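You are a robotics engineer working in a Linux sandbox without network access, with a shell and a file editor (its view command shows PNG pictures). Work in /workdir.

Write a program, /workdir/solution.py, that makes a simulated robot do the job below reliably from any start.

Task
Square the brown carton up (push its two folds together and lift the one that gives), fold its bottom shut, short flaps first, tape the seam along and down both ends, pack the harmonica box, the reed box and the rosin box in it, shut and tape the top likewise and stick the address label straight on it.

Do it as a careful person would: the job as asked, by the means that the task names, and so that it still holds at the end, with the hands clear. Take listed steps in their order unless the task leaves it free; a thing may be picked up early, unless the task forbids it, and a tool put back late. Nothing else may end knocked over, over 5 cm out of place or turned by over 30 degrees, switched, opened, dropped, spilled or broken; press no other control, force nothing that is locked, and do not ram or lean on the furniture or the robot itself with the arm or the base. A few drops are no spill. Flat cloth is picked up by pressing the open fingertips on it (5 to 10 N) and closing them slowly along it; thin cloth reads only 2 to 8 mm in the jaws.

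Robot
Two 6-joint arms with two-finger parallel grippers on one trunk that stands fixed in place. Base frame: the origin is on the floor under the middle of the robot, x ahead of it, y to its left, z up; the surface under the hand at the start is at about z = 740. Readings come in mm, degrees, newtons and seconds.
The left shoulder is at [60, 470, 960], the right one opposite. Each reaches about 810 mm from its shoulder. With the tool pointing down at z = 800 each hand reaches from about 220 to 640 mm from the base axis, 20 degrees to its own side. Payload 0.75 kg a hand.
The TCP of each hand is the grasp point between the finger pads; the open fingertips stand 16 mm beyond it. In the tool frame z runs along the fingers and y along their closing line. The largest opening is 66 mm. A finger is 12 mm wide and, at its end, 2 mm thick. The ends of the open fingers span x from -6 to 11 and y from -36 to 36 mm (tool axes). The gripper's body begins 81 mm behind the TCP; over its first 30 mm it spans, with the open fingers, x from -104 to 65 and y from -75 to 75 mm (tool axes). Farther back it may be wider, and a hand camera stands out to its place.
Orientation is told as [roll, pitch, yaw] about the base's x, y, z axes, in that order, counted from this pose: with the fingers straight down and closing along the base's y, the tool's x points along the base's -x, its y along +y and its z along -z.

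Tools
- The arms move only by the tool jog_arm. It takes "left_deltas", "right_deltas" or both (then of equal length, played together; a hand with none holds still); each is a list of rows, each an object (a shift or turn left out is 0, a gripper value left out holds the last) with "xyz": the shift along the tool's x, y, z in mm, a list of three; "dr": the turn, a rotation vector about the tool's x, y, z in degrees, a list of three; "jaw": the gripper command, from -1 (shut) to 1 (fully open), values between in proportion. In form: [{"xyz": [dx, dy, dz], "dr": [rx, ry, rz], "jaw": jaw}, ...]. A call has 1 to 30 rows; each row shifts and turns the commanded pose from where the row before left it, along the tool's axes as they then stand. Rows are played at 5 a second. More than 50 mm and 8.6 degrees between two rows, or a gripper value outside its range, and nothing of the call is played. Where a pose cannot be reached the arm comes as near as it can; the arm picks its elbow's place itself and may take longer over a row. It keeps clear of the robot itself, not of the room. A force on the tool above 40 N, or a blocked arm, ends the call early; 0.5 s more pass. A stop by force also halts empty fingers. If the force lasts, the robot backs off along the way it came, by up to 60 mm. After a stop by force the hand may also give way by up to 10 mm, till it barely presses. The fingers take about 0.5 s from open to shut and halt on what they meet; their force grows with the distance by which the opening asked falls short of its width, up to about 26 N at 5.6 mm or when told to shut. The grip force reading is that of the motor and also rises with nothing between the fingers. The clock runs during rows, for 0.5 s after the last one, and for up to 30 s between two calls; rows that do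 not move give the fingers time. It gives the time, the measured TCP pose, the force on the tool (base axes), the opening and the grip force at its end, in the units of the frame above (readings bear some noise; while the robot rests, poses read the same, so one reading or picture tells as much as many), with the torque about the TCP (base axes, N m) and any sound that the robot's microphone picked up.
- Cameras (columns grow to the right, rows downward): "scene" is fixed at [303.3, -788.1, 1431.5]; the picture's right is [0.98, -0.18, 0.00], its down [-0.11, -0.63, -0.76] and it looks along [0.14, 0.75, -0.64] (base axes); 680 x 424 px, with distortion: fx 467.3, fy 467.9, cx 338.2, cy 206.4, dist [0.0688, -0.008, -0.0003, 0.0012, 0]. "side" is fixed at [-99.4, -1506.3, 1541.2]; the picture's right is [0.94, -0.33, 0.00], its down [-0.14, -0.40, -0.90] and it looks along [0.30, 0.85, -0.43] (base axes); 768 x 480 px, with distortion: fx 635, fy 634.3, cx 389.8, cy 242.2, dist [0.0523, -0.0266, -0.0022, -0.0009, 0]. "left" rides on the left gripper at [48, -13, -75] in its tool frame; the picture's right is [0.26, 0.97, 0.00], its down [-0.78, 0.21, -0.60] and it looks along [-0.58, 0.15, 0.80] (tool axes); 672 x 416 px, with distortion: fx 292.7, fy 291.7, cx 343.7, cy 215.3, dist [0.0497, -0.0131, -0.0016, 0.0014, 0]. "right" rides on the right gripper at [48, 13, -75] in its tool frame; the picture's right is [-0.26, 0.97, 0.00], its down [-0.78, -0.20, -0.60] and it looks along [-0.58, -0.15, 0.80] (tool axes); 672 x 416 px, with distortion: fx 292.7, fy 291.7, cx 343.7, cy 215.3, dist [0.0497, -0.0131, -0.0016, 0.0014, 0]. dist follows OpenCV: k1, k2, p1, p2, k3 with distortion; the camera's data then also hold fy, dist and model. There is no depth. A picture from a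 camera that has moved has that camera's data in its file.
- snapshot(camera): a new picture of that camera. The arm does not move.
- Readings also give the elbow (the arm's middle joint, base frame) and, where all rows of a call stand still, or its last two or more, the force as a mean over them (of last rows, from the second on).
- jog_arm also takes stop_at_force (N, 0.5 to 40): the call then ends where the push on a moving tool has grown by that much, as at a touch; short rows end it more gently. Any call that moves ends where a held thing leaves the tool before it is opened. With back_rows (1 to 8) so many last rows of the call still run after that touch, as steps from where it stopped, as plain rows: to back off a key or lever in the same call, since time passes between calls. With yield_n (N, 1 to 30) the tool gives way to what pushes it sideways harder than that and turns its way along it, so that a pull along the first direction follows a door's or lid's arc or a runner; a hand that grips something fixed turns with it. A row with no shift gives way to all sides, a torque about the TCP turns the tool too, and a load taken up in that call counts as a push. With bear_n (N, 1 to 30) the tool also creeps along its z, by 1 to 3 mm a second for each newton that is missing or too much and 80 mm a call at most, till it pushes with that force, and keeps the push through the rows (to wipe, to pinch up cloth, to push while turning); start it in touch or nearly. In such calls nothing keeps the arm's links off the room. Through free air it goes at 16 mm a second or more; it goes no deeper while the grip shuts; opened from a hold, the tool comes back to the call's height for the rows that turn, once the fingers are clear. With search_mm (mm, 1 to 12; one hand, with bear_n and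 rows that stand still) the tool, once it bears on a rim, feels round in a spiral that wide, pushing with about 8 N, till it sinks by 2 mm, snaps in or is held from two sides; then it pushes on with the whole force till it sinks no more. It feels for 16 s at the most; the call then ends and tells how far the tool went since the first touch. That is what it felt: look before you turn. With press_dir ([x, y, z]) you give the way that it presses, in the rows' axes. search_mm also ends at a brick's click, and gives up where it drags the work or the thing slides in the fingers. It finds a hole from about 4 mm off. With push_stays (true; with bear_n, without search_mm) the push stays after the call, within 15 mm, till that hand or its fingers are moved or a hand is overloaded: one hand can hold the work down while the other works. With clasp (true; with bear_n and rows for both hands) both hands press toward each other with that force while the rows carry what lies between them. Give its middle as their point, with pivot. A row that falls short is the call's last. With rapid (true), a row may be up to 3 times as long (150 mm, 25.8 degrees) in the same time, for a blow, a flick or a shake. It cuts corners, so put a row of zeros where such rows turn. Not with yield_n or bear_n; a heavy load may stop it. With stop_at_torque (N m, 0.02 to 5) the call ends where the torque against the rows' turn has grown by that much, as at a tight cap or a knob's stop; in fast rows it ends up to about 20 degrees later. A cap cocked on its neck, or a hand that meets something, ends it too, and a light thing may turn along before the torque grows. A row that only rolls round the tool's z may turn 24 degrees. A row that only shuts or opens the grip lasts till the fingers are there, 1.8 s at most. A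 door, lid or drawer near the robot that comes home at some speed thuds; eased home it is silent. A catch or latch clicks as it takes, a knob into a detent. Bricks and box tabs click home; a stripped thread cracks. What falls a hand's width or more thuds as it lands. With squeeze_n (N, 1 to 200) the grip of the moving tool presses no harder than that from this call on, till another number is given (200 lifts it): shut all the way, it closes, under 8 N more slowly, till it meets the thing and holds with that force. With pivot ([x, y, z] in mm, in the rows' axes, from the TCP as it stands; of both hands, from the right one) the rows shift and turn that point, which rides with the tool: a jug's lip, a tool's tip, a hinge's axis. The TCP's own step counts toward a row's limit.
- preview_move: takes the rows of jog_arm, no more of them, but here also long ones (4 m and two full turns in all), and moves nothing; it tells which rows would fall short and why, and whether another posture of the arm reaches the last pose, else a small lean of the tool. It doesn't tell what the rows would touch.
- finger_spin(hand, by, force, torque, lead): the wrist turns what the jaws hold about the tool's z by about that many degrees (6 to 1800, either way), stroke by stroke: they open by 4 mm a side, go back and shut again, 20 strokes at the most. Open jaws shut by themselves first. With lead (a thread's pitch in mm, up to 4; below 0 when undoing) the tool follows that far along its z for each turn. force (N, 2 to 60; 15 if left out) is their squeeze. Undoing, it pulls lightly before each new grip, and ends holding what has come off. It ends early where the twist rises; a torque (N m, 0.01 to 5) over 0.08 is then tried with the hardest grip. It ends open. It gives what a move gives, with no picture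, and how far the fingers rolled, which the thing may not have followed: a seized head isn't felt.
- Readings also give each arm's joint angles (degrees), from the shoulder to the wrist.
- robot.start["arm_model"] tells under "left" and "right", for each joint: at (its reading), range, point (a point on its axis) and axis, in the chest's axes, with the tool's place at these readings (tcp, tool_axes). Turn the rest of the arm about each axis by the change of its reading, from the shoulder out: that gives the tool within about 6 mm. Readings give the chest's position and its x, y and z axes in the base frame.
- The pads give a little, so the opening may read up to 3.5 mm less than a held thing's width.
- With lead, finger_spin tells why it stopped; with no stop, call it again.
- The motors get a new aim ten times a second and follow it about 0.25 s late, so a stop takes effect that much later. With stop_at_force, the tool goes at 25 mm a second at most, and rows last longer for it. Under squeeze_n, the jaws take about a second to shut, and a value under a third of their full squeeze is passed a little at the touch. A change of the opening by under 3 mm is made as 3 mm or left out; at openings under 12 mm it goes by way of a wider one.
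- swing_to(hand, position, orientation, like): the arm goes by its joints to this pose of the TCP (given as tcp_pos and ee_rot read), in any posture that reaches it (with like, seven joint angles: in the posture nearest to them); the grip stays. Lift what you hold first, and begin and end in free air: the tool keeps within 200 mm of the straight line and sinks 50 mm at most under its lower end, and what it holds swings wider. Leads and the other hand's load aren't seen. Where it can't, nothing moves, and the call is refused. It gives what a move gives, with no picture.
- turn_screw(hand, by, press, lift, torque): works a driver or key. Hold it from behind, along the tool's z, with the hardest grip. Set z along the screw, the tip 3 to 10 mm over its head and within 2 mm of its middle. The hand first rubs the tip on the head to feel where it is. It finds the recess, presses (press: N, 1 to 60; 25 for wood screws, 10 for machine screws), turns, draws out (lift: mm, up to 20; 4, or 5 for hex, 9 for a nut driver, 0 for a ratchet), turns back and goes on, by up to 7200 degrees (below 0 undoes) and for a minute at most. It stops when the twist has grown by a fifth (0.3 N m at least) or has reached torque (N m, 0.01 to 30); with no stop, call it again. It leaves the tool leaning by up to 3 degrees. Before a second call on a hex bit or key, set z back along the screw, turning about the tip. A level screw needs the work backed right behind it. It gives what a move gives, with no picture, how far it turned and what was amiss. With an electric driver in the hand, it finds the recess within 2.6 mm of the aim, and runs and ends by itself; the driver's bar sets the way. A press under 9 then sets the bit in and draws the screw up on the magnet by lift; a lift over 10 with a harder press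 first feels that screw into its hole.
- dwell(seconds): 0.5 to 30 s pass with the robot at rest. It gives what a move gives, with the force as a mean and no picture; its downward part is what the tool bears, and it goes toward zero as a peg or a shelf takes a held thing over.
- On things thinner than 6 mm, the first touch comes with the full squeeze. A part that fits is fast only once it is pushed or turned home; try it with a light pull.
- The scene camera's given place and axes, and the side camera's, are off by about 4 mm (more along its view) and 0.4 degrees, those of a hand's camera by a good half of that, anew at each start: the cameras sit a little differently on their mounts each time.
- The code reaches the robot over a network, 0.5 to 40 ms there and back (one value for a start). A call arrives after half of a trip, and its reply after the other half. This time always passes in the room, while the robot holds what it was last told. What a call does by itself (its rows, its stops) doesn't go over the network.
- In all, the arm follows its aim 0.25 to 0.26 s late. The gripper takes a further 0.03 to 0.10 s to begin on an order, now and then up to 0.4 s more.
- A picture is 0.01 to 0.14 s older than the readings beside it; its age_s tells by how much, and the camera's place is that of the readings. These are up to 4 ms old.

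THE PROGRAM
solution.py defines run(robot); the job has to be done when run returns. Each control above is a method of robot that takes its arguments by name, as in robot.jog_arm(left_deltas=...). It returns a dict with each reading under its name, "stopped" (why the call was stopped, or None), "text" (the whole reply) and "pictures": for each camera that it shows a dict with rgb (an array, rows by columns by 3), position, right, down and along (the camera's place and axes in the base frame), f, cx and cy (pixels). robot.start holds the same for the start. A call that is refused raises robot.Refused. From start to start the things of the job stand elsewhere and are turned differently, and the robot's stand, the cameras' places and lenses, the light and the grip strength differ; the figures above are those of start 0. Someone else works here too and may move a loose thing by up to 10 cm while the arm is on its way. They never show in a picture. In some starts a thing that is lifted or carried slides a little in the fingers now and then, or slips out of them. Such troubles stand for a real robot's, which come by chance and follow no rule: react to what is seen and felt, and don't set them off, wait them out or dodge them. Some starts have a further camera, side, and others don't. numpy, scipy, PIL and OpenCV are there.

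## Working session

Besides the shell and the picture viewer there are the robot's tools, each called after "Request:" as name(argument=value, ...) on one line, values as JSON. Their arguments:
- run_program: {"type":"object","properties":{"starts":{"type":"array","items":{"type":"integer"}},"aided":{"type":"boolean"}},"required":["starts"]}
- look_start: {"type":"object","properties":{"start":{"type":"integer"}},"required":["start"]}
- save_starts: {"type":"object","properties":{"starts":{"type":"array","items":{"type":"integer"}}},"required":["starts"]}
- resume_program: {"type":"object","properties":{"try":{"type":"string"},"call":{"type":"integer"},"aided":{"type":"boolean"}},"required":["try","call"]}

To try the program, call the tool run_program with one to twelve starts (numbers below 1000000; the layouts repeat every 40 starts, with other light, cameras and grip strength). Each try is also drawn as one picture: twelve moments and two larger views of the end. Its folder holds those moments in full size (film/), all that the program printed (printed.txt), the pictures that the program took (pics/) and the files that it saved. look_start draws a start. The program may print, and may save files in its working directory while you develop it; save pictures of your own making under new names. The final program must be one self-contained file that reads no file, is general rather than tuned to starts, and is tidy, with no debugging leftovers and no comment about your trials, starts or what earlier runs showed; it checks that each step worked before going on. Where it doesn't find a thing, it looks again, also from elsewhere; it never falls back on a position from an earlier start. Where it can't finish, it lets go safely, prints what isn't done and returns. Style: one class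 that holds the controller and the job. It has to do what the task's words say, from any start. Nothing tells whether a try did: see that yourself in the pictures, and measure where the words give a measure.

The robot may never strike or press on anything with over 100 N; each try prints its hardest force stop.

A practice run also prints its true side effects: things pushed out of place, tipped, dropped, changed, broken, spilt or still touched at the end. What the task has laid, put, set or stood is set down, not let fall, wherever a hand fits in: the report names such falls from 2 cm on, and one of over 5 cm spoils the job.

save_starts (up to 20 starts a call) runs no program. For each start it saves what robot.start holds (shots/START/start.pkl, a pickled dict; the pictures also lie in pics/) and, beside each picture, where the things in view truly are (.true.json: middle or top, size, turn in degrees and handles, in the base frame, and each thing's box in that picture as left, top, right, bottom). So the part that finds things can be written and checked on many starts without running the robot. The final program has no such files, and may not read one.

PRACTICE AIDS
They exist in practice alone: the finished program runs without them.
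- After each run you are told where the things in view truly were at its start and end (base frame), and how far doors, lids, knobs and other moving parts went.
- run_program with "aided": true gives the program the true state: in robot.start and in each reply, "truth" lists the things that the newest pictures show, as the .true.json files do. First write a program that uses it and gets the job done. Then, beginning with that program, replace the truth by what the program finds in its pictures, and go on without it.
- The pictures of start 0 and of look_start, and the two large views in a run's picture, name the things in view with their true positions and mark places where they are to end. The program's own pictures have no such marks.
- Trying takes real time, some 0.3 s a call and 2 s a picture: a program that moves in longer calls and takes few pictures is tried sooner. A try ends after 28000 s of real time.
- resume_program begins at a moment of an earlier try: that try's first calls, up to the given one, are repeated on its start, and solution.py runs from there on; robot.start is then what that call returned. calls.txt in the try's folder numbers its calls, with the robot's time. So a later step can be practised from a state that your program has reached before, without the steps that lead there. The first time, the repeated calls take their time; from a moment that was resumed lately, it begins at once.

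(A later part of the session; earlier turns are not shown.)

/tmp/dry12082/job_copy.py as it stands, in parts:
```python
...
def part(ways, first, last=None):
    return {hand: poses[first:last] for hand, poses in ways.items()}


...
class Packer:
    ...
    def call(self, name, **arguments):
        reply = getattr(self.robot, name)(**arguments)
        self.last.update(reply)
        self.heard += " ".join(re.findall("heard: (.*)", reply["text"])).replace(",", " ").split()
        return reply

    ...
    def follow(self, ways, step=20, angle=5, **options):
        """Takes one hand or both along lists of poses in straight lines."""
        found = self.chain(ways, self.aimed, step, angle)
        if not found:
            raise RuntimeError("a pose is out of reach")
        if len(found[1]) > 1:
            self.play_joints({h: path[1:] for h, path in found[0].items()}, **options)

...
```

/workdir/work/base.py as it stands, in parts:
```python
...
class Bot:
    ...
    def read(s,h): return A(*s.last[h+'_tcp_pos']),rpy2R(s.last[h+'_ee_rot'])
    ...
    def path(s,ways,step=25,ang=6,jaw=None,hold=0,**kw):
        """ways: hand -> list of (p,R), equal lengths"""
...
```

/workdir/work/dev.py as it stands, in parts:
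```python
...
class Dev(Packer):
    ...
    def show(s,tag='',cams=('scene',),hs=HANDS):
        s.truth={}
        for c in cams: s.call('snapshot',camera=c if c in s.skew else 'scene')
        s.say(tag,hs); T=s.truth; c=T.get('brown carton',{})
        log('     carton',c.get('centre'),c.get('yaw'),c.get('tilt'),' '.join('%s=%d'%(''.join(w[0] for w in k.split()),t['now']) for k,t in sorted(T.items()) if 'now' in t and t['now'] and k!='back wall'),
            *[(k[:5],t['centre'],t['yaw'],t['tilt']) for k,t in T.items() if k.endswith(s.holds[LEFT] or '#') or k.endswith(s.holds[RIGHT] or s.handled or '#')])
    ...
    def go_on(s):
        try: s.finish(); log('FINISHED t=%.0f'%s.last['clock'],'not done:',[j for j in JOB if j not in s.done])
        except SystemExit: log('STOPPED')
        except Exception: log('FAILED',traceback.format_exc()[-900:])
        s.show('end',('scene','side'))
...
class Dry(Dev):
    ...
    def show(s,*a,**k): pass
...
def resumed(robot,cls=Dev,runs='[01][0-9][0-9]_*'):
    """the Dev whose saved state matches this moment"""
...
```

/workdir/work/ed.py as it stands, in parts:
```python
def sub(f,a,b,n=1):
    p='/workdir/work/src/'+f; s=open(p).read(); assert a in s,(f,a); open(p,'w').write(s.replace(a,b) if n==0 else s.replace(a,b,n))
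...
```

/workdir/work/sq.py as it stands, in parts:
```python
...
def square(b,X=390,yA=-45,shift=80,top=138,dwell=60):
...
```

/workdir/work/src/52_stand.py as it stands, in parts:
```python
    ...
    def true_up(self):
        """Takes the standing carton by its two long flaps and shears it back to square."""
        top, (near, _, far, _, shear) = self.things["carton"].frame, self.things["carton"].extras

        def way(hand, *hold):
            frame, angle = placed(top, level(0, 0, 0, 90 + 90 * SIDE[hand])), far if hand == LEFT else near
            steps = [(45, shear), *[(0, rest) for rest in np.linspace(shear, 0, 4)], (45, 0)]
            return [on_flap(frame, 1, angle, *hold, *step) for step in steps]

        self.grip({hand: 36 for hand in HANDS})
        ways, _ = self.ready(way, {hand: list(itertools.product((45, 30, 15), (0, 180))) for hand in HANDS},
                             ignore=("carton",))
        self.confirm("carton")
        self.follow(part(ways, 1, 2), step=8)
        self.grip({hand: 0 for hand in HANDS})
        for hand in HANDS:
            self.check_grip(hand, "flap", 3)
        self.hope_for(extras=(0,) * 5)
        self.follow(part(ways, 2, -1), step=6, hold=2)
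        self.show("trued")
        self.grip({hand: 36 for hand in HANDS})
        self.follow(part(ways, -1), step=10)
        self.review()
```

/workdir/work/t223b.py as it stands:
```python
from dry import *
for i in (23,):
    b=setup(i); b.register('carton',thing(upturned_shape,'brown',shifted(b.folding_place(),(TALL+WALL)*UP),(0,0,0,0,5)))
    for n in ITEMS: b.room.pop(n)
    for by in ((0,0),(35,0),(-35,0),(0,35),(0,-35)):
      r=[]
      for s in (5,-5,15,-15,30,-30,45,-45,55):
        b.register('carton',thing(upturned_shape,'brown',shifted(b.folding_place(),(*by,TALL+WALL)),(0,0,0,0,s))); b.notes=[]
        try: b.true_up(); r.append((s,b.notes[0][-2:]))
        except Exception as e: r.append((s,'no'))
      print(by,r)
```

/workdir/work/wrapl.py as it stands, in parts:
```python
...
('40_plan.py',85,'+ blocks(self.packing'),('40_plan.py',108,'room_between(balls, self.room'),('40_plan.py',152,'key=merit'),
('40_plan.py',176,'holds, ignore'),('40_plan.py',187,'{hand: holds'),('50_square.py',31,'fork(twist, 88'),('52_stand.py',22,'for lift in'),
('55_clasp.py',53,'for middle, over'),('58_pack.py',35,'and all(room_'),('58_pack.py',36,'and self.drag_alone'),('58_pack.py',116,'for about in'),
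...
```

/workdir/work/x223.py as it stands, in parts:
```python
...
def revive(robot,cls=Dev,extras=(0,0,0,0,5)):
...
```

```bash
cd /workdir && grep -v "470" runs/092_start223/log.txt | cut -c1-150
```

```text
resuming /workdir/runs/091_start223/s5.pkl
   chosen ('left', (10, 42, 180)) ('right', (10, 30, 180)) score 16
phi 17 #70 L p[280 -42 994] e[0 1 2] F[-3  9 -2] g66.0 R p[ 454 -217  993] e[ 1 -2 -1] F[11  3  1] g65.7
     carton [429.0, -74.0, 876.0] 160.0 91 bbf=-3 fbf=0 ftf=0 lbf=4 ltf=0 lw=64 rbf=3 rtf=0 rw=64
phi 33 #72 L p[292 -53 987] e[-1  1  2] F[-4 10 -2] g66.0 R p[ 443 -206  986] e[ 2 -3  0] F[12  3  1] g65.4
     carton [414.0, -84.0, 876.0] 176.0 91 bbf=-4 fbf=0 ftf=0 lbf=3 ltf=0 lw=49 rbf=3 rtf=0 rw=49
phi 50 #74 L p[306 -68 980] e[-2  1  1] F[-5 10 -1] g66.0 R p[ 440 -200  987] e[ 14 -10   8] F[17  1  6] g63.9
     carton [428.0, -97.0, 878.0] 179.0 90 bbf=-8 fbf=-3 ftf=0 lbf=6 ltf=0 lw=38 rbf=4 rtf=0 rw=38
phi 67 #76 L p[316 -79 969] e[-1  1  2] F[-5 12 -1] g66.0 R p[ 441 -196  986] e[ 25 -17  19] F[26  2 14] g62.7
     carton [437.0, -106.0, 877.0] -179.0 91 bbf=-11 fbf=-4 ftf=0 lbf=6 ltf=0 lw=30 rbf=4 rtf=0 rw=30
phi 83 #78 L p[322 -84 955] e[0 0 5] F[-3  5  2] g66.0 R p[ 443 -193  971] e[ 31 -18  21] F[26 -1 17] g62.1
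     carton [441.0, -108.0, 877.0] -177.0 92 bbf=-15 fbf=-5 ftf=0 lbf=7 ltf=0 lw=27 rbf=3 rtf=0 rw=27
phi 150 #83 L p[324 -80 938] e[15 -9 52] F[-2  8 19] g66.0 R p[ 420 -167  933] e[-5 21 46] F[-6 -2 37] g63.3
     carton [406.0, -43.0, 876.0] -145.0 92 bbf=-5 btf=-21 fbf=-5 ftf=5 lbf=8 ltf=-2 lw=31 rbf=4 rw=31
  STOP #84 stopped in row 3 (right hand): the force on the tool passed its limit at 44 N (the readings are from after the stop); the commanded pose is
```

```bash
cd /workdir/work && python3 - <<'E'
from ed import *
sub('52_stand.py','''        """Takes the standing carton by its two long flaps and shears it back to square."""
        top, (near, _, far, _, shear) = self.things["carton"].frame, self.things["carton"].extras
''','''        """Takes the standing carton by its two long flaps and shears it back to square. If it is far out, its creases
        have taken a set, and they are bent the other way first."""
        top, (near, _, far, _, shear) = self.things["carton"].frame, self.things["carton"].extras
        over = math.copysign(BENT - 90, -shear) if abs(shear) > 12 else 0
''')
sub('52_stand.py','''            steps = [(45, shear), *[(0, rest) for rest in np.linspace(shear, 0, 4)], (45, 0)]
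''','''            steps = [(45, shear), *[(0, now) for now in (*np.linspace(shear, over, 6), over / 2, 0)], (45, 0)]
''')
sub('52_stand.py','''        self.follow(part(ways, 2, -1), step=6, hold=2)
''','''        self.follow(part(ways, 2, -3), step=8)
        for _ in range(2 if over else 0):
            self.call("dwell", seconds=30)
        self.show("over")
        self.follow(part(ways, -3, -1), step=8, hold=1)
''')
E
python3 t223b.py | cut -c1-200
cat > ../solution.py <<'E'
import sys; sys.path.insert(0,'/workdir/work')
from x223 import *
def run(robot):
    b=revive(robot,extras=(0,0,0,0,25)); b.stop_at='recover'; b.go_on()
E
```

```text
(0, 0) [(5, 'no'), (-5, 'no'), (15, 'no'), (-15, 'no'), (30, 'no'), (-30, 'no'), (45, 'no'), (-45, 'no'), (55, 'no')]
(35, 0) [(5, 'no'), (-5, 'no'), (15, 'no'), (-15, 'no'), (30, 'no'), (-30, 'no'), (45, 'no'), (-45, 'no'), (55, 'no')]
(-35, 0) [(5, 'no'), (-5, 'no'), (15, 'no'), (-15, 'no'), (30, 'no'), (-30, 'no'), (45, 'no'), (-45, 'no'), (55, 'no')]
(0, 35) [(5, 'no'), (-5, 'no'), (15, 'no'), (-15, 'no'), (30, 'no'), (-30, 'no'), (45, 'no'), (-45, 'no'), (55, 'no')]
(0, -35) [(5, 'no'), (-5, 'no'), (15, 'no'), (-15, 'no'), (30, 'no'), (-30, 'no'), (45, 'no'), (-45, 'no'), (55, 'no')]
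```

Request:
resume_program(try="085_start223", call=295, aided=true)

```text
start 223: the program ran to its end; ended at 733 s after 57 calls; force stops 0; side effects: none; picture: runs/093_start223/film.png
truly, at the start (base frame, mm): brown carton middle [405.0, -160.0, 742.0], turned -97.0 degrees; harmonica box middle [375.0, 202.0, 755.0], turned 177.0 degrees; brown carton inside top [361.0, -155.0, 828.0], turned -97.0 degrees; reed box middle [357.0, 57.0, 753.0], turned -93.0 degrees; rosin box middle [447.0, 56.0, 754.0], turned 113.0 degrees; address label middle [531.0, 84.0, 815.0], turned -87.0 degrees; brown carton back wall middle [385.0, -329.0, 752.0], turned to 178.0 degrees (shut 90.0, open 0.0); brown carton back top flap middle [478.0, -340.0, 752.0], turned to 0.0 degrees (shut 90.0, open 0.0); brown carton front top flap middle [498.0, -172.0, 742.0], turned to 0.0 degrees (shut 90.0, open 0.0); brown carton left wall middle [409.0, -126.0, 749.0], turned to 2.0 degrees (shut 90.0, open 0.0); brown carton right wall middle [380.0, -364.0, 745.0], turned to 2.0 degrees (shut 90.0, open 0.0); brown carton left top flap middle [499.0, -136.0, 749.0], turned to 0.0 degrees (shut 90.0, open 0.0); brown carton right top flap middle [470.0, -375.0, 745.0], turned to -0.0 degrees (shut 90.0, open 0.0); brown carton back bottom flap middle [292.0, -318.0, 752.0], turned to 0.0 degrees (shut 90.0, open 0.0); brown carton front bottom flap middle [312.0, -149.0, 742.0], turned to 0.0 degrees (shut 90.0, open 0.0); brown carton left bottom flap middle [320.0, -115.0, 749.0], turned to 0.0 degrees (shut 90.0, open 0.0)
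truly, at the end (base frame, mm): brown carton middle [437.0, -64.0, 876.0], turned 134.0 degrees; harmonica box middle [528.0, 281.0, 755.0], turned 0.0 degrees; brown carton inside top [374.0, -124.0, 920.0], turned 134.0 degrees; address label middle [531.0, 84.0, 815.0], turned -87.0 degrees; brown carton left bottom flap middle [457.0, -212.0, 966.0], turned to 1.0 degrees (shut 90.0, open 0.0); brown carton right bottom flap middle [289.0, -36.0, 966.0], turned to -0.9 degrees (shut 90.0, open 0.0); brown carton left wall middle [458.0, -212.0, 876.0], turned to 89.6 degrees (shut 90.0, open 0.0); brown carton right wall middle [290.0, -36.0, 876.0], turned to 89.6 degrees (shut 90.0, open 0.0); brown carton front bottom flap middle [437.0, -65.0, 970.0], turned to -0.2 degrees (shut 90.0, open 0.0); brown carton back bottom flap middle [308.0, -186.0, 969.0], turned to -3.8 degrees (shut 90.0, open 0.0); brown carton left top flap middle [459.0, -212.0, 786.0], turned to -0.7 degrees (shut 90.0, open 0.0); brown carton right top flap middle [290.0, -35.0, 786.0], turned to -0.8 degrees (shut 90.0, open 0.0); brown carton back wall middle [311.0, -183.0, 875.0], turned to 90.4 degrees (shut 90.0, open 0.0); brown carton front top flap middle [438.0, -64.0, 783.0], turned to 0.0 degrees (shut 90.0, open 0.0); brown carton back top flap middle [305.0, -189.0, 782.0], turned to -11.8 degrees (shut 90.0, open 0.0); carton leaflet middle [796.0, -185.0, 873.0], turned -80.0 degrees
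truly, parts that move: brown carton back wall turns from 90 (shut) to 0 (open) degrees: 178 at the start, 47.1 to 178 on the way, 90.4 at the end; brown carton back top flap turns from 90 (shut) to 0 (open) degrees: 0 at the start, -12 to 0 on the way, -11.8 at the end; brown carton front top flap turns from 90 (shut) to 0 (open) degrees: 0 at the start, -0.2 to 1.3 on the way, 0 at the end; brown carton left wall turns from 90 (shut) to 0 (open) degrees: 2 at the start, 2 to 132.9 on the way, 89.6 at the end; brown carton right wall turns from 90 (shut) to 0 (open) degrees: 2 at the start, 2 to 132.9 on the way, 89.6 at the end; brown carton left top flap turns from 90 (shut) to 0 (open) degrees: 0 at the start, -0.8 to 0 on the way, -0.7 at the end; brown carton right top flap turns from 90 (shut) to 0 (open) degrees: -0 at the start, -0.8 to -0 on the way, -0.8 at the end; brown carton back bottom flap turns from 90 (shut) to 0 (open) degrees: 0 at the start, -7.3 to 0 on the way, -3.8 at the end
Couldn't fold the short bottom flaps: the carton has moved.
```

```bash
cd /workdir && grep "^==\|TROUBLE\|FINI\|STOP\|/4 carton" runs/093_start223/log.txt | cut -c1-140
```

```text
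    case1/4 carton upturn (364,-118,-118) [-4.2  1.1 -1.3 -0.9 28.1] err [22.5 31.9  0.5] [-2. -3.  2.  1.  0.] a0.59 tilt 91 BAD
== s1 #8 t=603 05:15 look the table over
== s2 #8 t=603 05:15 move the carton for folding its bottom
    case3/4 carton upturn (395,-154,-46) [-5.2  1.1 -1.3 -0.9 24.1] err [-23.9  31.8  -0.9] [ 1.  0.  2.  3. -0.] a0.62 tilt 91 BAD
== s3 #27 t=629 05:16 true the standing carton up
    case5/4 carton upturn (375,-124,-46) [-3.8  1.  -0.2 -0.9  0.4] err [-5.   1.4 -0.8] [ 0.  2.  1.  1. -0.] a0.57 tilt 90 
== s4 #49 t=718 05:18 fold the short bottom flaps
   TROUBLE the carton has moved
== s5 #55 t=732 05:18 recover
STOPPED
```

```bash
cd /workdir && sed -n '348,352p' runs/093_start223/calls.txt; sed -i 's/b=setup(i); b.register/b=setup(i); b.tried=["x"]; b.register/' work/t223b.py; cd work; python3 t223b.py | cut -c1-200; cat > ../solution.py <<'E'
import sys; sys.path.insert(0,'/workdir/work')
from x223 import *
def run(robot):
    b=resumed(robot,runs='093_*'); b.stop_at=None; b.survey=b.recover; b.go_on()
E
```

```text
348 732.5 s jog_arm
349 732.5 s snapshot
350 732.6 s snapshot
351 732.8 s snapshot
352 732.8 s snapshot
(0, 0) [(5, '13'), (-5, '15'), (15, '14'), (-15, '14'), (30, '14'), (-30, '14'), (45, '12'), (-45, '14'), (55, ' 8')]
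(35, 0) [(5, '14'), (-5, '15'), (15, '14'), (-15, ' 7'), (30, '12'), (-30, ' 7'), (45, ' 8'), (-45, ' 8'), (55, ' 8')]
(-35, 0) [(5, '17'), (-5, '18'), (15, '14'), (-15, '15'), (30, '14'), (-30, '14'), (45, '14'), (-45, '14'), (55, ' 9')]
(0, 35) [(5, '18'), (-5, '18'), (15, '15'), (-15, '14'), (30, '14'), (-30, '14'), (45, '14'), (-45, '14'), (55, ' 9')]
(0, -35) [(5, '14'), (-5, '15'), (15, '14'), (-15, ' 7'), (30, ' 8'), (-30, ' 8'), (45, ' 8'), (-45, ' 8'), (55, ' 8')]
```

Request:
resume_program(try="093_start223", call=350, aided=true)

```text
start 223: the program crashed; ended at 733 s after 0 calls; force stops 0; side effects: none; picture: runs/094_start223/film.png
truly, at the start (base frame, mm): brown carton middle [405.0, -160.0, 742.0], turned -97.0 degrees; harmonica box middle [375.0, 202.0, 755.0], turned 177.0 degrees; brown carton inside top [361.0, -155.0, 828.0], turned -97.0 degrees; reed box middle [357.0, 57.0, 753.0], turned -93.0 degrees; rosin box middle [447.0, 56.0, 754.0], turned 113.0 degrees; address label middle [531.0, 84.0, 815.0], turned -87.0 degrees; brown carton back wall middle [385.0, -329.0, 752.0], turned to 178.0 degrees (shut 90.0, open 0.0); brown carton back top flap middle [478.0, -340.0, 752.0], turned to 0.0 degrees (shut 90.0, open 0.0); brown carton front top flap middle [498.0, -172.0, 742.0], turned to 0.0 degrees (shut 90.0, open 0.0); brown carton left wall middle [409.0, -126.0, 749.0], turned to 2.0 degrees (shut 90.0, open 0.0); brown carton right wall middle [380.0, -364.0, 745.0], turned to 2.0 degrees (shut 90.0, open 0.0); brown carton left top flap middle [499.0, -136.0, 749.0], turned to 0.0 degrees (shut 90.0, open 0.0); brown carton right top flap middle [470.0, -375.0, 745.0], turned to -0.0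 degrees (shut 90.0, open 0.0); brown carton back bottom flap middle [292.0, -318.0, 752.0], turned to 0.0 degrees (shut 90.0, open 0.0); brown carton front bottom flap middle [312.0, -149.0, 742.0], turned to 0.0 degrees (shut 90.0, open 0.0); brown carton left bottom flap middle [320.0, -115.0, 749.0], turned to 0.0 degrees (shut 90.0, open 0.0)
truly, at the end (base frame, mm): brown carton middle [445.0, -74.0, 876.0], turned 134.0 degrees; harmonica box middle [528.0, 281.0, 755.0], turned 0.0 degrees; brown carton inside top [382.0, -134.0, 920.0], turned 134.0 degrees; address label middle [531.0, 84.0, 815.0], turned -87.0 degrees; brown carton left bottom flap middle [461.0, -218.0, 966.0], turned to 1.0 degrees (shut 90.0, open 0.0); brown carton right bottom flap middle [293.0, -41.0, 966.0], turned to -0.9 degrees (shut 90.0, open 0.0); brown carton left wall middle [462.0, -218.0, 876.0], turned to 86.0 degrees (shut 90.0, open 0.0); brown carton right wall middle [294.0, -41.0, 876.0], turned to 86.0 degrees (shut 90.0, open 0.0); brown carton front bottom flap middle [444.0, -75.0, 970.0], turned to -0.2 degrees (shut 90.0, open 0.0); brown carton back bottom flap middle [308.0, -188.0, 969.0], turned to -3.9 degrees (shut 90.0, open 0.0); brown carton left top flap middle [462.0, -218.0, 786.0], turned to -0.8 degrees (shut 90.0, open 0.0); brown carton back wall middle [311.0, -185.0, 875.0], turned to 94.0 degrees (shut 90.0, open 0.0); brown carton right top flap middle [294.0, -40.0, 786.0], turned to -0.8 degrees (shut 90.0, open 0.0); brown carton front top flap middle [445.0, -74.0, 783.0], turned to 0.4 degrees (shut 90.0, open 0.0); brown carton back top flap middle [305.0, -191.0, 782.0], turned to -12.0 degrees (shut 90.0, open 0.0); carton leaflet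 middle [796.0, -185.0, 873.0], turned -80.0 degrees
truly, parts that move: brown carton back wall turns from 90 (shut) to 0 (open) degrees: 178 at the start, 52 to 178 on the way, 94 at the end; brown carton back top flap turns from 90 (shut) to 0 (open) degrees: 0 at the start, -12.1 to 0 on the way, -12 at the end; brown carton front top flap turns from 90 (shut) to 0 (open) degrees: 0 at the start, 0 to 1.3 on the way, 0.4 at the end; brown carton left wall turns from 90 (shut) to 0 (open) degrees: 2 at the start, 2 to 128 on the way, 86 at the end; brown carton right wall turns from 90 (shut) to 0 (open) degrees: 2 at the start, 2 to 128 on the way, 86 at the end; brown carton left top flap turns from 90 (shut) to 0 (open) degrees: 0 at the start, -0.8 to 0 on the way, -0.8 at the end; brown carton right top flap turns from 90 (shut) to 0 (open) degrees: -0 at the start, -0.8 to -0 on the way, -0.8 at the end; brown carton back bottom flap turns from 90 (shut) to 0 (open) degrees: 0 at the start, -7.5 to 0 on the way, -3.9 at the end
Traceback (most recent call last):
  File "solution.py", line 4, in run
    b=resumed(robot,runs='093_*'); b.stop_at=None; b.survey=b.recover; b.go_on()
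  File "/workdir/work/dev.py", line 178, in resumed
    raise Exception('no state')
Exception: no state
```

```bash
cd /workdir && grep "^==\|TROUBLE\|FINI\|STOP" runs/094_start223/log.txt | cut -c1-120
```

```text
(no output)
```

```bash
cd /workdir && cat > solution.py <<'E'
import sys; sys.path.insert(0,'/workdir/work')
from x223 import *
def run(robot):
    b=revive(robot,extras=(0,0,0,0,25)); b.go_on()
E
cat work/dryall; (work/dryall > work/dry_out.txt 2>&1 &) ; echo started
```

```text
#!/bin/bash
cd /workdir/work; export OMP_NUM_THREADS=1 OPENBLAS_NUM_THREADS=1
(python3 dry.py "list(${1:-range(40)})[::2]" > /tmp/d1.txt 2>&1 & python3 dry.py "list(${1:-range(40)})[1::2]" > /tmp/d2.txt 2>&1; wait)
cat /tmp/d1.txt /tmp/d2.txt | grep " OK " | awk '{printf "%s(%s) ",$1,$NF}'; echo; cat /tmp/d1.txt /tmp/d2.txt | grep -v "^Couldn\| OK \|^$" | cut -c1-220
started
```

Request:
resume_program(try="085_start223", call=295, aided=true)

```text
start 223: the program ran to its end; ended at 2305 s after 947 calls; force stops 0; side effects: none; picture: runs/095_start223/film.png
truly, at the start (base frame, mm): brown carton middle [405.0, -160.0, 742.0], turned -97.0 degrees; harmonica box middle [375.0, 202.0, 755.0], turned 177.0 degrees; brown carton inside top [361.0, -155.0, 828.0], turned -97.0 degrees; reed box middle [357.0, 57.0, 753.0], turned -93.0 degrees; rosin box middle [447.0, 56.0, 754.0], turned 113.0 degrees; address label middle [531.0, 84.0, 815.0], turned -87.0 degrees; brown carton back wall middle [385.0, -329.0, 752.0], turned to 178.0 degrees (shut 90.0, open 0.0); brown carton back top flap middle [478.0, -340.0, 752.0], turned to 0.0 degrees (shut 90.0, open 0.0); brown carton front top flap middle [498.0, -172.0, 742.0], turned to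 0.0 degrees (shut 90.0, open 0.0); brown carton left wall middle [409.0, -126.0, 749.0], turned to 2.0 degrees (shut 90.0, open 0.0); brown carton right wall middle [380.0, -364.0, 745.0], turned to 2.0 degrees (shut 90.0, open 0.0); brown carton left top flap middle [499.0, -136.0, 749.0], turned to 0.0 degrees (shut 90.0, open 0.0); brown carton right top flap middle [470.0, -375.0, 745.0], turned to -0.0 degrees (shut 90.0, open 0.0); brown carton back bottom flap middle [292.0, -318.0, 752.0], turned to 0.0 degrees (shut 90.0, open 0.0); brown carton front bottom flap middle [312.0, -149.0, 742.0], turned to 0.0 degrees (shut 90.0, open 0.0); brown carton left bottom flap middle [320.0, -115.0, 749.0], turned to 0.0 degrees (shut 90.0, open 0.0)
truly, at the end (base frame, mm): brown carton middle [328.0, -204.0, 792.0], turned 137.0 degrees; address label middle [411.0, -103.0, 845.0], turned -132.0 degrees; brown carton left top flap middle [444.0, -194.0, 839.0], turned to 90.0 degrees (shut 90.0, open 0.0); blue tape gun middle [521.0, -558.0, 769.0], turned -10.0 degrees; brown carton front top flap middle [357.0, -173.0, 843.0], turned to 90.2 degrees (shut 90.0, open 0.0); brown carton left wall middle [476.0, -223.0, 792.0], turned to 89.4 degrees (shut 90.0, open 0.0); brown carton back top flap middle [415.0, -108.0, 843.0], turned to 90.3 degrees (shut 90.0, open 0.0)
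truly, parts that move: brown carton back wall turns from 90 (shut) to 0 (open) degrees: 178 at the start, 47.5 to 178 on the way, 90.6 at the end; brown carton back top flap turns from 90 (shut) to 0 (open) degrees: 0 at the start, -14.4 to 90.3 on the way, 90.3 at the end; brown carton front top flap turns from 90 (shut) to 0 (open) degrees: 0 at the start, -1.2 to 90.3 on the way, 90.2 at the end; brown carton left wall turns from 90 (shut) to 0 (open) degrees: 2 at the start, 2 to 132.5 on the way, 89.4 at the end; brown carton right wall turns from 90 (shut) to 0 (open) degrees: 2 at the start, 2 to 132.5 on the way, 89.4 at the end; brown carton left top flap turns from 90 (shut) to 0 (open) degrees: 0 at the start, -0.8 to 135.8 on the way, 90 at the end; brown carton right top flap turns from 90 (shut) to 0 (open) degrees: -0 at the start, -0.8 to 149.6 on the way, 90.6 at the end; brown carton back bottom flap turns from 90 (shut) to 0 (open) degrees: 0 at the start, -7.6 to 90.3 on the way, 90 at the end
Couldn't fold the short bottom flaps: the carton has moved.
Couldn't fold the near bottom flap: the carton has moved.
Couldn't move the gun aside: the gun has moved.
Couldn't tape the bottom: a move was stopped: stopped in row 7 (right hand): the held thing left the tool; the commanded pose is now the measured one.
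Couldn't tape the bottom: there is no room or reach for the next move.
Couldn't pack the harmonica box: the harmonica box isn't in the left hand.
Couldn't pack the reed box: no hand finds a way to move the reed box.
Couldn't pack the reed box: no hand finds a way to move the reed box.
Couldn't pack the rosin box: no hand finds a way to move the rosin box.
Couldn't put the gun back: the gun has moved.
```

```bash
cd /workdir && grep "^==\|TROUBLE\|FINI\|STOP" runs/095_start223/log.txt | cut -c1-100; grep -c " OK" work/dry_out.txt; grep -v " OK" work/dry_out.txt | cut -c1-200
```

```text
== s1 #8 t=603 05:22 look the table over
== s2 #8 t=603 05:22 move the carton for folding its bottom
== s3 #27 t=629 05:22 true the standing carton up
== s4 #49 t=718 05:24 fold the short bottom flaps
   TROUBLE the carton has moved
== s5 #55 t=732 05:24 recover
== s6 #66 t=748 05:24 fold the short bottom flaps
== s7 #91 t=813 05:25 fold the far bottom flap
== s8 #120 t=867 05:26 fold the near bottom flap
   TROUBLE the carton has moved
== s9 #126 t=888 05:27 recover
== s10 #145 t=918 05:27 fold the near bottom flap
== s11 #169 t=962 05:28 move the carton for taping its bottom
== s12 #189 t=989 05:28 move the gun aside
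   TROUBLE the gun has moved
== s13 #194 t=997 05:28 recover
== s14 #206 t=1015 05:28 tape the bottom
  STOP #241 stopped in row 7 (right hand): the held thing left the tool; the commanded pose is now t
   TROUBLE a move was stopped: stopped in row 7 (right hand): the held thing left the tool; the comm
== s15 #241 t=1063 05:29 recover
== s16 #257 t=1086 05:30 tape the bottom
   TROUBLE there is no room or reach for the next move
== s17 #307 t=1169 05:32 recover
== s18 #330 t=1211 05:32 tape the bottom
== s19 #415 t=1375 05:35 turn the carton over
== s20 #456 t=1466 05:37 pack the harmonica box
   TROUBLE the harmonica box isn't in the left hand
== s21 #472 t=1490 05:37 recover
== s22 #489 t=1516 05:37 pack the harmonica box
== s23 #519 t=1565 05:38 pack the reed box
   TROUBLE no hand finds a way to move the reed box
== s24 #519 t=1565 05:38 recover
== s25 #534 t=1585 05:38 pack the reed box
   TROUBLE no hand finds a way to move the reed box
== s26 #534 t=1585 05:39 recover
== s27 #549 t=1624 05:39 pack the reed box
== s28 #580 t=1673 05:40 pack the rosin box
   TROUBLE no hand finds a way to move the rosin box
== s29 #580 t=1673 05:40 recover
== s30 #599 t=1711 05:40 pack the rosin box
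== s31 #630 t=1764 05:41 fold the short top flaps
== s32 #656 t=1841 05:43 fold the far top flap
== s33 #676 t=1873 05:43 fold the near top flap
== s34 #701 t=1914 05:44 move the carton for taping its top
== s35 #725 t=1951 05:44 tape the top
== s36 #812 t=2117 05:48 take the label
== s37 #833 t=2148 05:48 lay the label on
== s38 #860 t=2178 05:49 press the label down
== s39 #897 t=2246 05:50 put the gun back
   TROUBLE the gun has moved
== s40 #902 t=2253 05:50 recover
== s41 #914 t=2268 05:50 put the gun back
FINISHED t=2305 not done: ['square the carton']
0
2(2) 4(2) 6(2) 8(2) 10(2) 12(2) 14(2) 16(2) 18(2) 20(2) 22(2) 24(2) 26(2) 28(2) 30(2) 32(2) 34(2) 36(2) 38(2) 1(2) 3(2) 5(2) 7(2) 9(2) 11(2) 13(2) 15(2) 17(2) 19(2) 21(2) 23(2) 25(2) 27(2) 29(2) 31(2)
0 FAIL at slide the flat carton clear: there is no room or reach for the next move t=102 calls 61 cpu 9 min score 20
    0 slide the flat carton clear -> there is no room or reach for the next mov
     WHY left (array([ 152.3, -112. ,   10. ]), 0, 0, -90) ['q4 0..0 q5 71..90 q6 88..97 q3>23 q2<69 shelf 2 first 19']
     WHY left (array([  69.2, -112. ,   10. ]), 0, 13, 90) ['q4 0..1 q5 60..75 q6 -95..-88 q3>25 q2<69 shelf 18 first 57']
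     WHY left (array([ 152.3, -112. ,   10. ]), 0, 0, 90) ['q4 0..0 q5 71..90 q6 -91..-81 q3>22 q2<69 shelf 1 first 19']
     WHY right (array([ 152.3, -112. ,   10. ]), 0, 0, 0) ['q4 0..0 q5 38..58 q6 -28..-23 q3>88 q2<39 gun 49 first 57']
     WHY right (array([ 152.3, -112. ,   10. ]), 0, 0, 90) ['q4 0..0 q5 38..58 q6 61..66 q3>88 q2<39 gun 63 first 57']
     WHY right (array([ 152.3, -112. ,   10. ]), 0, 0, -90) ['q4 0..0 q5 37..58 q6 -118..-113 q3>89 q2<38 gun 51 first 57']
```

```bash
cd /workdir && head -1 work/dry_out.txt | wc -w && cp -r work/src work/src_v15 && python3 work/strip.py /workdir/solution.py && cp solution.py work/solution_096.py && python3 -c "import ast;ast.parse(open('/workdir/solution.py').read())" && wc -l solution.py && awk 'length>130' solution.py | wc -l && grep -n "self.note\|self.show\|debug" solution.py | head
```

```text
39
2318 lines, over 130: 0 max 130
2318 solution.py
0
```

Request:
run_program(starts=[224,225,226,227,228,229,230,231,232,233,234,261])

```text
start 224: the program ran to its end; ended at 1538 s after 744 calls; force stops 0; side effects: none; picture: runs/096_start224/film.png
truly, at the start (base frame, mm): brown carton middle [343.0, -105.0, 742.0], turned -89.0 degrees; harmonica box middle [328.0, 81.0, 755.0], turned -24.0 degrees; brown carton inside top [299.0, -106.0, 828.0], turned -89.0 degrees; reed box middle [283.0, 217.0, 753.0], turned 43.0 degrees; rosin box middle [432.0, 255.0, 754.0], turned -70.0 degrees; address label middle [580.0, 108.0, 815.0], turned -102.0 degrees; brown carton left wall middle [343.0, -70.0, 749.0], turned to 2.0 degrees (shut 90.0, open 0.0); brown carton left bottom flap middle [253.0, -71.0, 749.0], turned to 0.0 degrees (shut 90.0, open 0.0); brown carton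 left top flap middle [433.0, -68.0, 749.0], turned to 0.0 degrees (shut 90.0, open 0.0); brown carton front bottom flap middle [249.0, -106.0, 742.0], turned to 0.0 degrees (shut 90.0, open 0.0); brown carton front top flap middle [437.0, -103.0, 742.0], turned to 0.0 degrees (shut 90.0, open 0.0); brown carton back wall middle [346.0, -275.0, 752.0], turned to 178.0 degrees (shut 90.0, open 0.0); brown carton back bottom flap middle [252.0, -276.0, 752.0], turned to 0.0 degrees (shut 90.0, open 0.0); brown carton back top flap middle [440.0, -273.0, 752.0], turned to 0.0 degrees (shut 90.0, open 0.0); brown carton right wall middle [347.0, -310.0, 745.0], turned to 2.0 degrees (shut 90.0, open 0.0); brown carton right bottom flap middle [257.0, -311.0, 745.0], turned to -0.0 degrees (shut 90.0, open 0.0)
truly, at the end (base frame, mm): brown carton middle [438.0, -76.0, 792.0], turned -42.0 degrees; address label middle [408.0, -106.0, 845.0], turned -131.0 degrees; blue tape gun middle [502.0, -548.0, 769.0], turned 6.0 degrees; brown carton right top flap middle [439.0, -197.0, 839.0], turned to 90.4 degrees (shut 90.0, open 0.0); brown carton back top flap middle [355.0, -177.0, 843.0], turned to 90.2 degrees (shut 90.0, open 0.0); brown carton back wall middle [326.0, -209.0, 792.0], turned to 92.2 degrees (shut 90.0, open 0.0); brown carton right wall middle [472.0, -225.0, 792.0], turned to 87.8 degrees (shut 90.0, open 0.0); brown carton front top flap middle [409.0, -108.0, 843.0], turned to 90.3 degrees (shut 90.0, open 0.0)
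truly, parts that move: brown carton left wall turns from 90 (shut) to 0 (open) degrees: 2 at the start, 2 to 135 on the way, 87.8 at the end; brown carton left bottom flap turns from 90 (shut) to 0 (open) degrees: 0 at the start, 0 to 149.8 on the way, 89.7 at the end; brown carton left top flap turns from 90 (shut) to 0 (open) degrees: 0 at the start, 0 to 151.1 on the way, 91.9 at the end; brown carton front bottom flap turns from 90 (shut) to 0 (open) degrees: 0 at the start, -0.8 to 90.3 on the way, 90 at the end; brown carton front top flap turns from 90 (shut) to 0 (open) degrees: 0 at the start, -1 to 90.3 on the way, 90.3 at the end; brown carton back wall turns from 90 (shut) to 0 (open) degrees: 178 at the start, 45 to 178 on the way, 92.2 at the end; brown carton back bottom flap turns from 90 (shut) to 0 (open) degrees: 0 at the start, -1.7 to 90.3 on the way, 90 at the end; brown carton back top flap turns from 90 (shut) to 0 (open) degrees: 0 at the start, -0.5 to 90.3 on the way, 90.2 at the end
Couldn't pack the rosin box: the rosin box isn't in the left hand.

start 225: the program ran to its end; ended at 1589 s after 746 calls; force stops 0; side effects: none; picture: runs/096_start225/film.png
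truly, at the start (base frame, mm): brown carton middle [376.0, -179.0, 742.0], turned -92.0 degrees; harmonica box middle [299.0, 127.0, 755.0], turned 42.0 degrees; brown carton inside top [332.0, -177.0, 828.0], turned -92.0 degrees; reed box middle [388.0, 274.0, 753.0], turned -95.0 degrees; rosin box middle [302.0, 17.0, 754.0], turned 106.0 degrees; address label middle [453.0, 75.0, 815.0], turned -98.0 degrees; brown carton left wall middle [378.0, -144.0, 749.0], turned to 2.0 degrees (shut 90.0, open 0.0); brown carton front top flap middle [470.0, -182.0, 742.0], turned to 0.0 degrees (shut 90.0, open 0.0); brown carton left top flap middle [468.0, -147.0, 749.0], turned to 0.0 degrees (shut 90.0, open 0.0); brown carton back wall middle [370.0, -348.0, 752.0], turned to 178.0 degrees (shut 90.0, open 0.0); brown carton front bottom flap middle [283.0, -175.0, 742.0], turned to 0.0 degrees (shut 90.0, open 0.0); brown carton left bottom flap middle [288.0, -140.0, 749.0], turned to 0.0 degrees (shut 90.0, open 0.0); brown carton back top flap middle [464.0, -352.0, 752.0], turned to 0.0 degrees (shut 90.0, open 0.0); brown carton back bottom flap middle [276.0, -345.0, 752.0], turned to 0.0 degrees (shut 90.0, open 0.0); brown carton right wall middle [369.0, -384.0, 745.0], turned to 2.0 degrees (shut 90.0, open 0.0); brown carton right top flap middle [458.0, -387.0, 745.0], turned to -0.0 degrees (shut 90.0, open 0.0)
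truly, at the end (base frame, mm): brown carton middle [443.0, -77.0, 792.0], turned -44.0 degrees; address label middle [407.0, -106.0, 845.0], turned -134.0 degrees; blue tape gun middle [415.0, -615.0, 769.0], turned 9.0 degrees; brown carton right top flap middle [439.0, -195.0, 839.0], turned to 90.0 degrees (shut 90.0, open 0.0); brown carton back top flap middle [353.0, -171.0, 843.0], turned to 90.2 degrees (shut 90.0, open 0.0); brown carton back wall middle [323.0, -202.0, 792.0], turned to 90.7 degrees (shut 90.0, open 0.0); brown carton right wall middle [470.0, -225.0, 792.0], turned to 89.3 degrees (shut 90.0, open 0.0); brown carton front top flap middle [413.0, -108.0, 843.0], turned to 90.3 degrees (shut 90.0, open 0.0)
truly, parts that move: brown carton left wall turns from 90 (shut) to 0 (open) degrees: 2 at the start, 2 to 135 on the way, 89.3 at the end; brown carton front top flap turns from 90 (shut) to 0 (open) degrees: 0 at the start, -1.1 to 90.3 on the way, 90.3 at the end; brown carton left top flap turns from 90 (shut) to 0 (open) degrees: 0 at the start, 0 to 147.8 on the way, 90.1 at the end; brown carton back wall turns from 90 (shut) to 0 (open) degrees: 178 at the start, 45 to 178 on the way, 90.7 at the end; brown carton front bottom flap turns from 90 (shut) to 0 (open) degrees: 0 at the start, -0.3 to 90.3 on the way, 90 at the end; brown carton left bottom flap turns from 90 (shut) to 0 (open) degrees: 0 at the start, 0 to 147 on the way, 89.8 at the end; brown carton back top flap turns from 90 (shut) to 0 (open) degrees: 0 at the start, -0.6 to 90.3 on the way, 90.2 at the end; brown carton back bottom flap turns from 90 (shut) to 0 (open) degrees: 0 at the start, -1.4 to 90.3 on the way, 90 at the end

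start 226: the program ran to its end; ended at 1653 s after 821 calls; force stops 0; side effects: none; picture: runs/096_start226/film.png
truly, at the start (base frame, mm): brown carton middle [410.0, -207.0, 742.0], turned -94.0 degrees; harmonica box middle [298.0, 41.0, 755.0], turned -80.0 degrees; brown carton inside top [365.0, -205.0, 828.0], turned -94.0 degrees; reed box middle [372.0, 31.0, 753.0], turned -87.0 degrees; rosin box middle [323.0, 176.0, 754.0], turned -80.0 degrees; address label middle [477.0, 113.0, 815.0], turned -98.0 degrees; label feeder middle [503.0, 109.0, 777.0], turned -98.0 degrees; brown carton left bottom flap middle [322.0, -167.0, 749.0], turned to 0.0 degrees (shut 90.0, open 0.0); brown carton front bottom flap middle [316.0, -202.0, 742.0], turned to 0.0 degrees (shut 90.0, open 0.0); brown carton left wall middle [412.0, -172.0, 749.0], turned to 2.0 degrees (shut 90.0, open 0.0); brown carton left top flap middle [502.0, -178.0, 749.0], turned to 0.0 degrees (shut 90.0, open 0.0); brown carton back bottom flap middle [305.0, -371.0, 752.0], turned to 0.0 degrees (shut 90.0, open 0.0); brown carton front top flap middle [503.0, -213.0, 742.0], turned to 0.0 degrees (shut 90.0, open 0.0); brown carton back wall middle [399.0, -377.0, 752.0], turned to 178.0 degrees (shut 90.0, open 0.0); brown carton right bottom flap middle [307.0, -406.0, 745.0], turned to -0.0 degrees (shut 90.0, open 0.0); brown carton right wall middle [397.0, -412.0, 745.0], turned to 2.0 degrees (shut 90.0, open 0.0)
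truly, at the end (base frame, mm): brown carton middle [445.0, -78.0, 792.0], turned -42.0 degrees; address label middle [413.0, -104.0, 845.0], turned -133.0 degrees; brown carton right top flap middle [444.0, -194.0, 838.0], turned to 91.3 degrees (shut 90.0, open 0.0); brown carton back top flap middle [356.0, -173.0, 843.0], turned to 90.2 degrees (shut 90.0, open 0.0); brown carton back wall middle [327.0, -205.0, 792.0], turned to 89.6 degrees (shut 90.0, open 0.0); brown carton right wall middle [476.0, -224.0, 792.0], turned to 90.4 degrees (shut 90.0, open 0.0); blue tape gun middle [548.0, -571.0, 769.0], turned -6.0 degrees; brown carton front top flap middle [416.0, -110.0, 843.0], turned to 90.3 degrees (shut 90.0, open 0.0)
truly, parts that move: brown carton left bottom flap turns from 90 (shut) to 0 (open) degrees: 0 at the start, 0 to 148.9 on the way, 89.7 at the end; brown carton front bottom flap turns from 90 (shut) to 0 (open) degrees: 0 at the start, 0 to 90.3 on the way, 90 at the end; brown carton left wall turns from 90 (shut) to 0 (open) degrees: 2 at the start, 2 to 135 on the way, 90.4 at the end; brown carton left top flap turns from 90 (shut) to 0 (open) degrees: 0 at the start, 0 to 135.6 on the way, 90 at the end; brown carton back bottom flap turns from 90 (shut) to 0 (open) degrees: 0 at the start, -1.5 to 90.3 on the way, 90 at the end; brown carton front top flap turns from 90 (shut) to 0 (open) degrees: 0 at the start, -2 to 90.3 on the way, 90.3 at the end; brown carton back wall turns from 90 (shut) to 0 (open) degrees: 178 at the start, 45 to 178 on the way, 89.6 at the end; brown carton right bottom flap turns from 90 (shut) to 0 (open) degrees: -0 at the start, -0 to 147.8 on the way, 89.7 at the end
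Couldn't put the harmonica box aside: the harmonica box has moved.
Couldn't put the harmonica box aside: a move was stopped: stopped in row 23 (left hand): the held thing left the tool; the commanded pose is now the measured one.
Couldn't pack the harmonica box: a move was stopped: stopped in row 6 (left hand): the held thing left the tool; the commanded pose is now the measured one.

start 227: the program ran to its end; ended at 1626 s after 789 calls; force stops 0; side effects: none; picture: runs/096_start227/film.png
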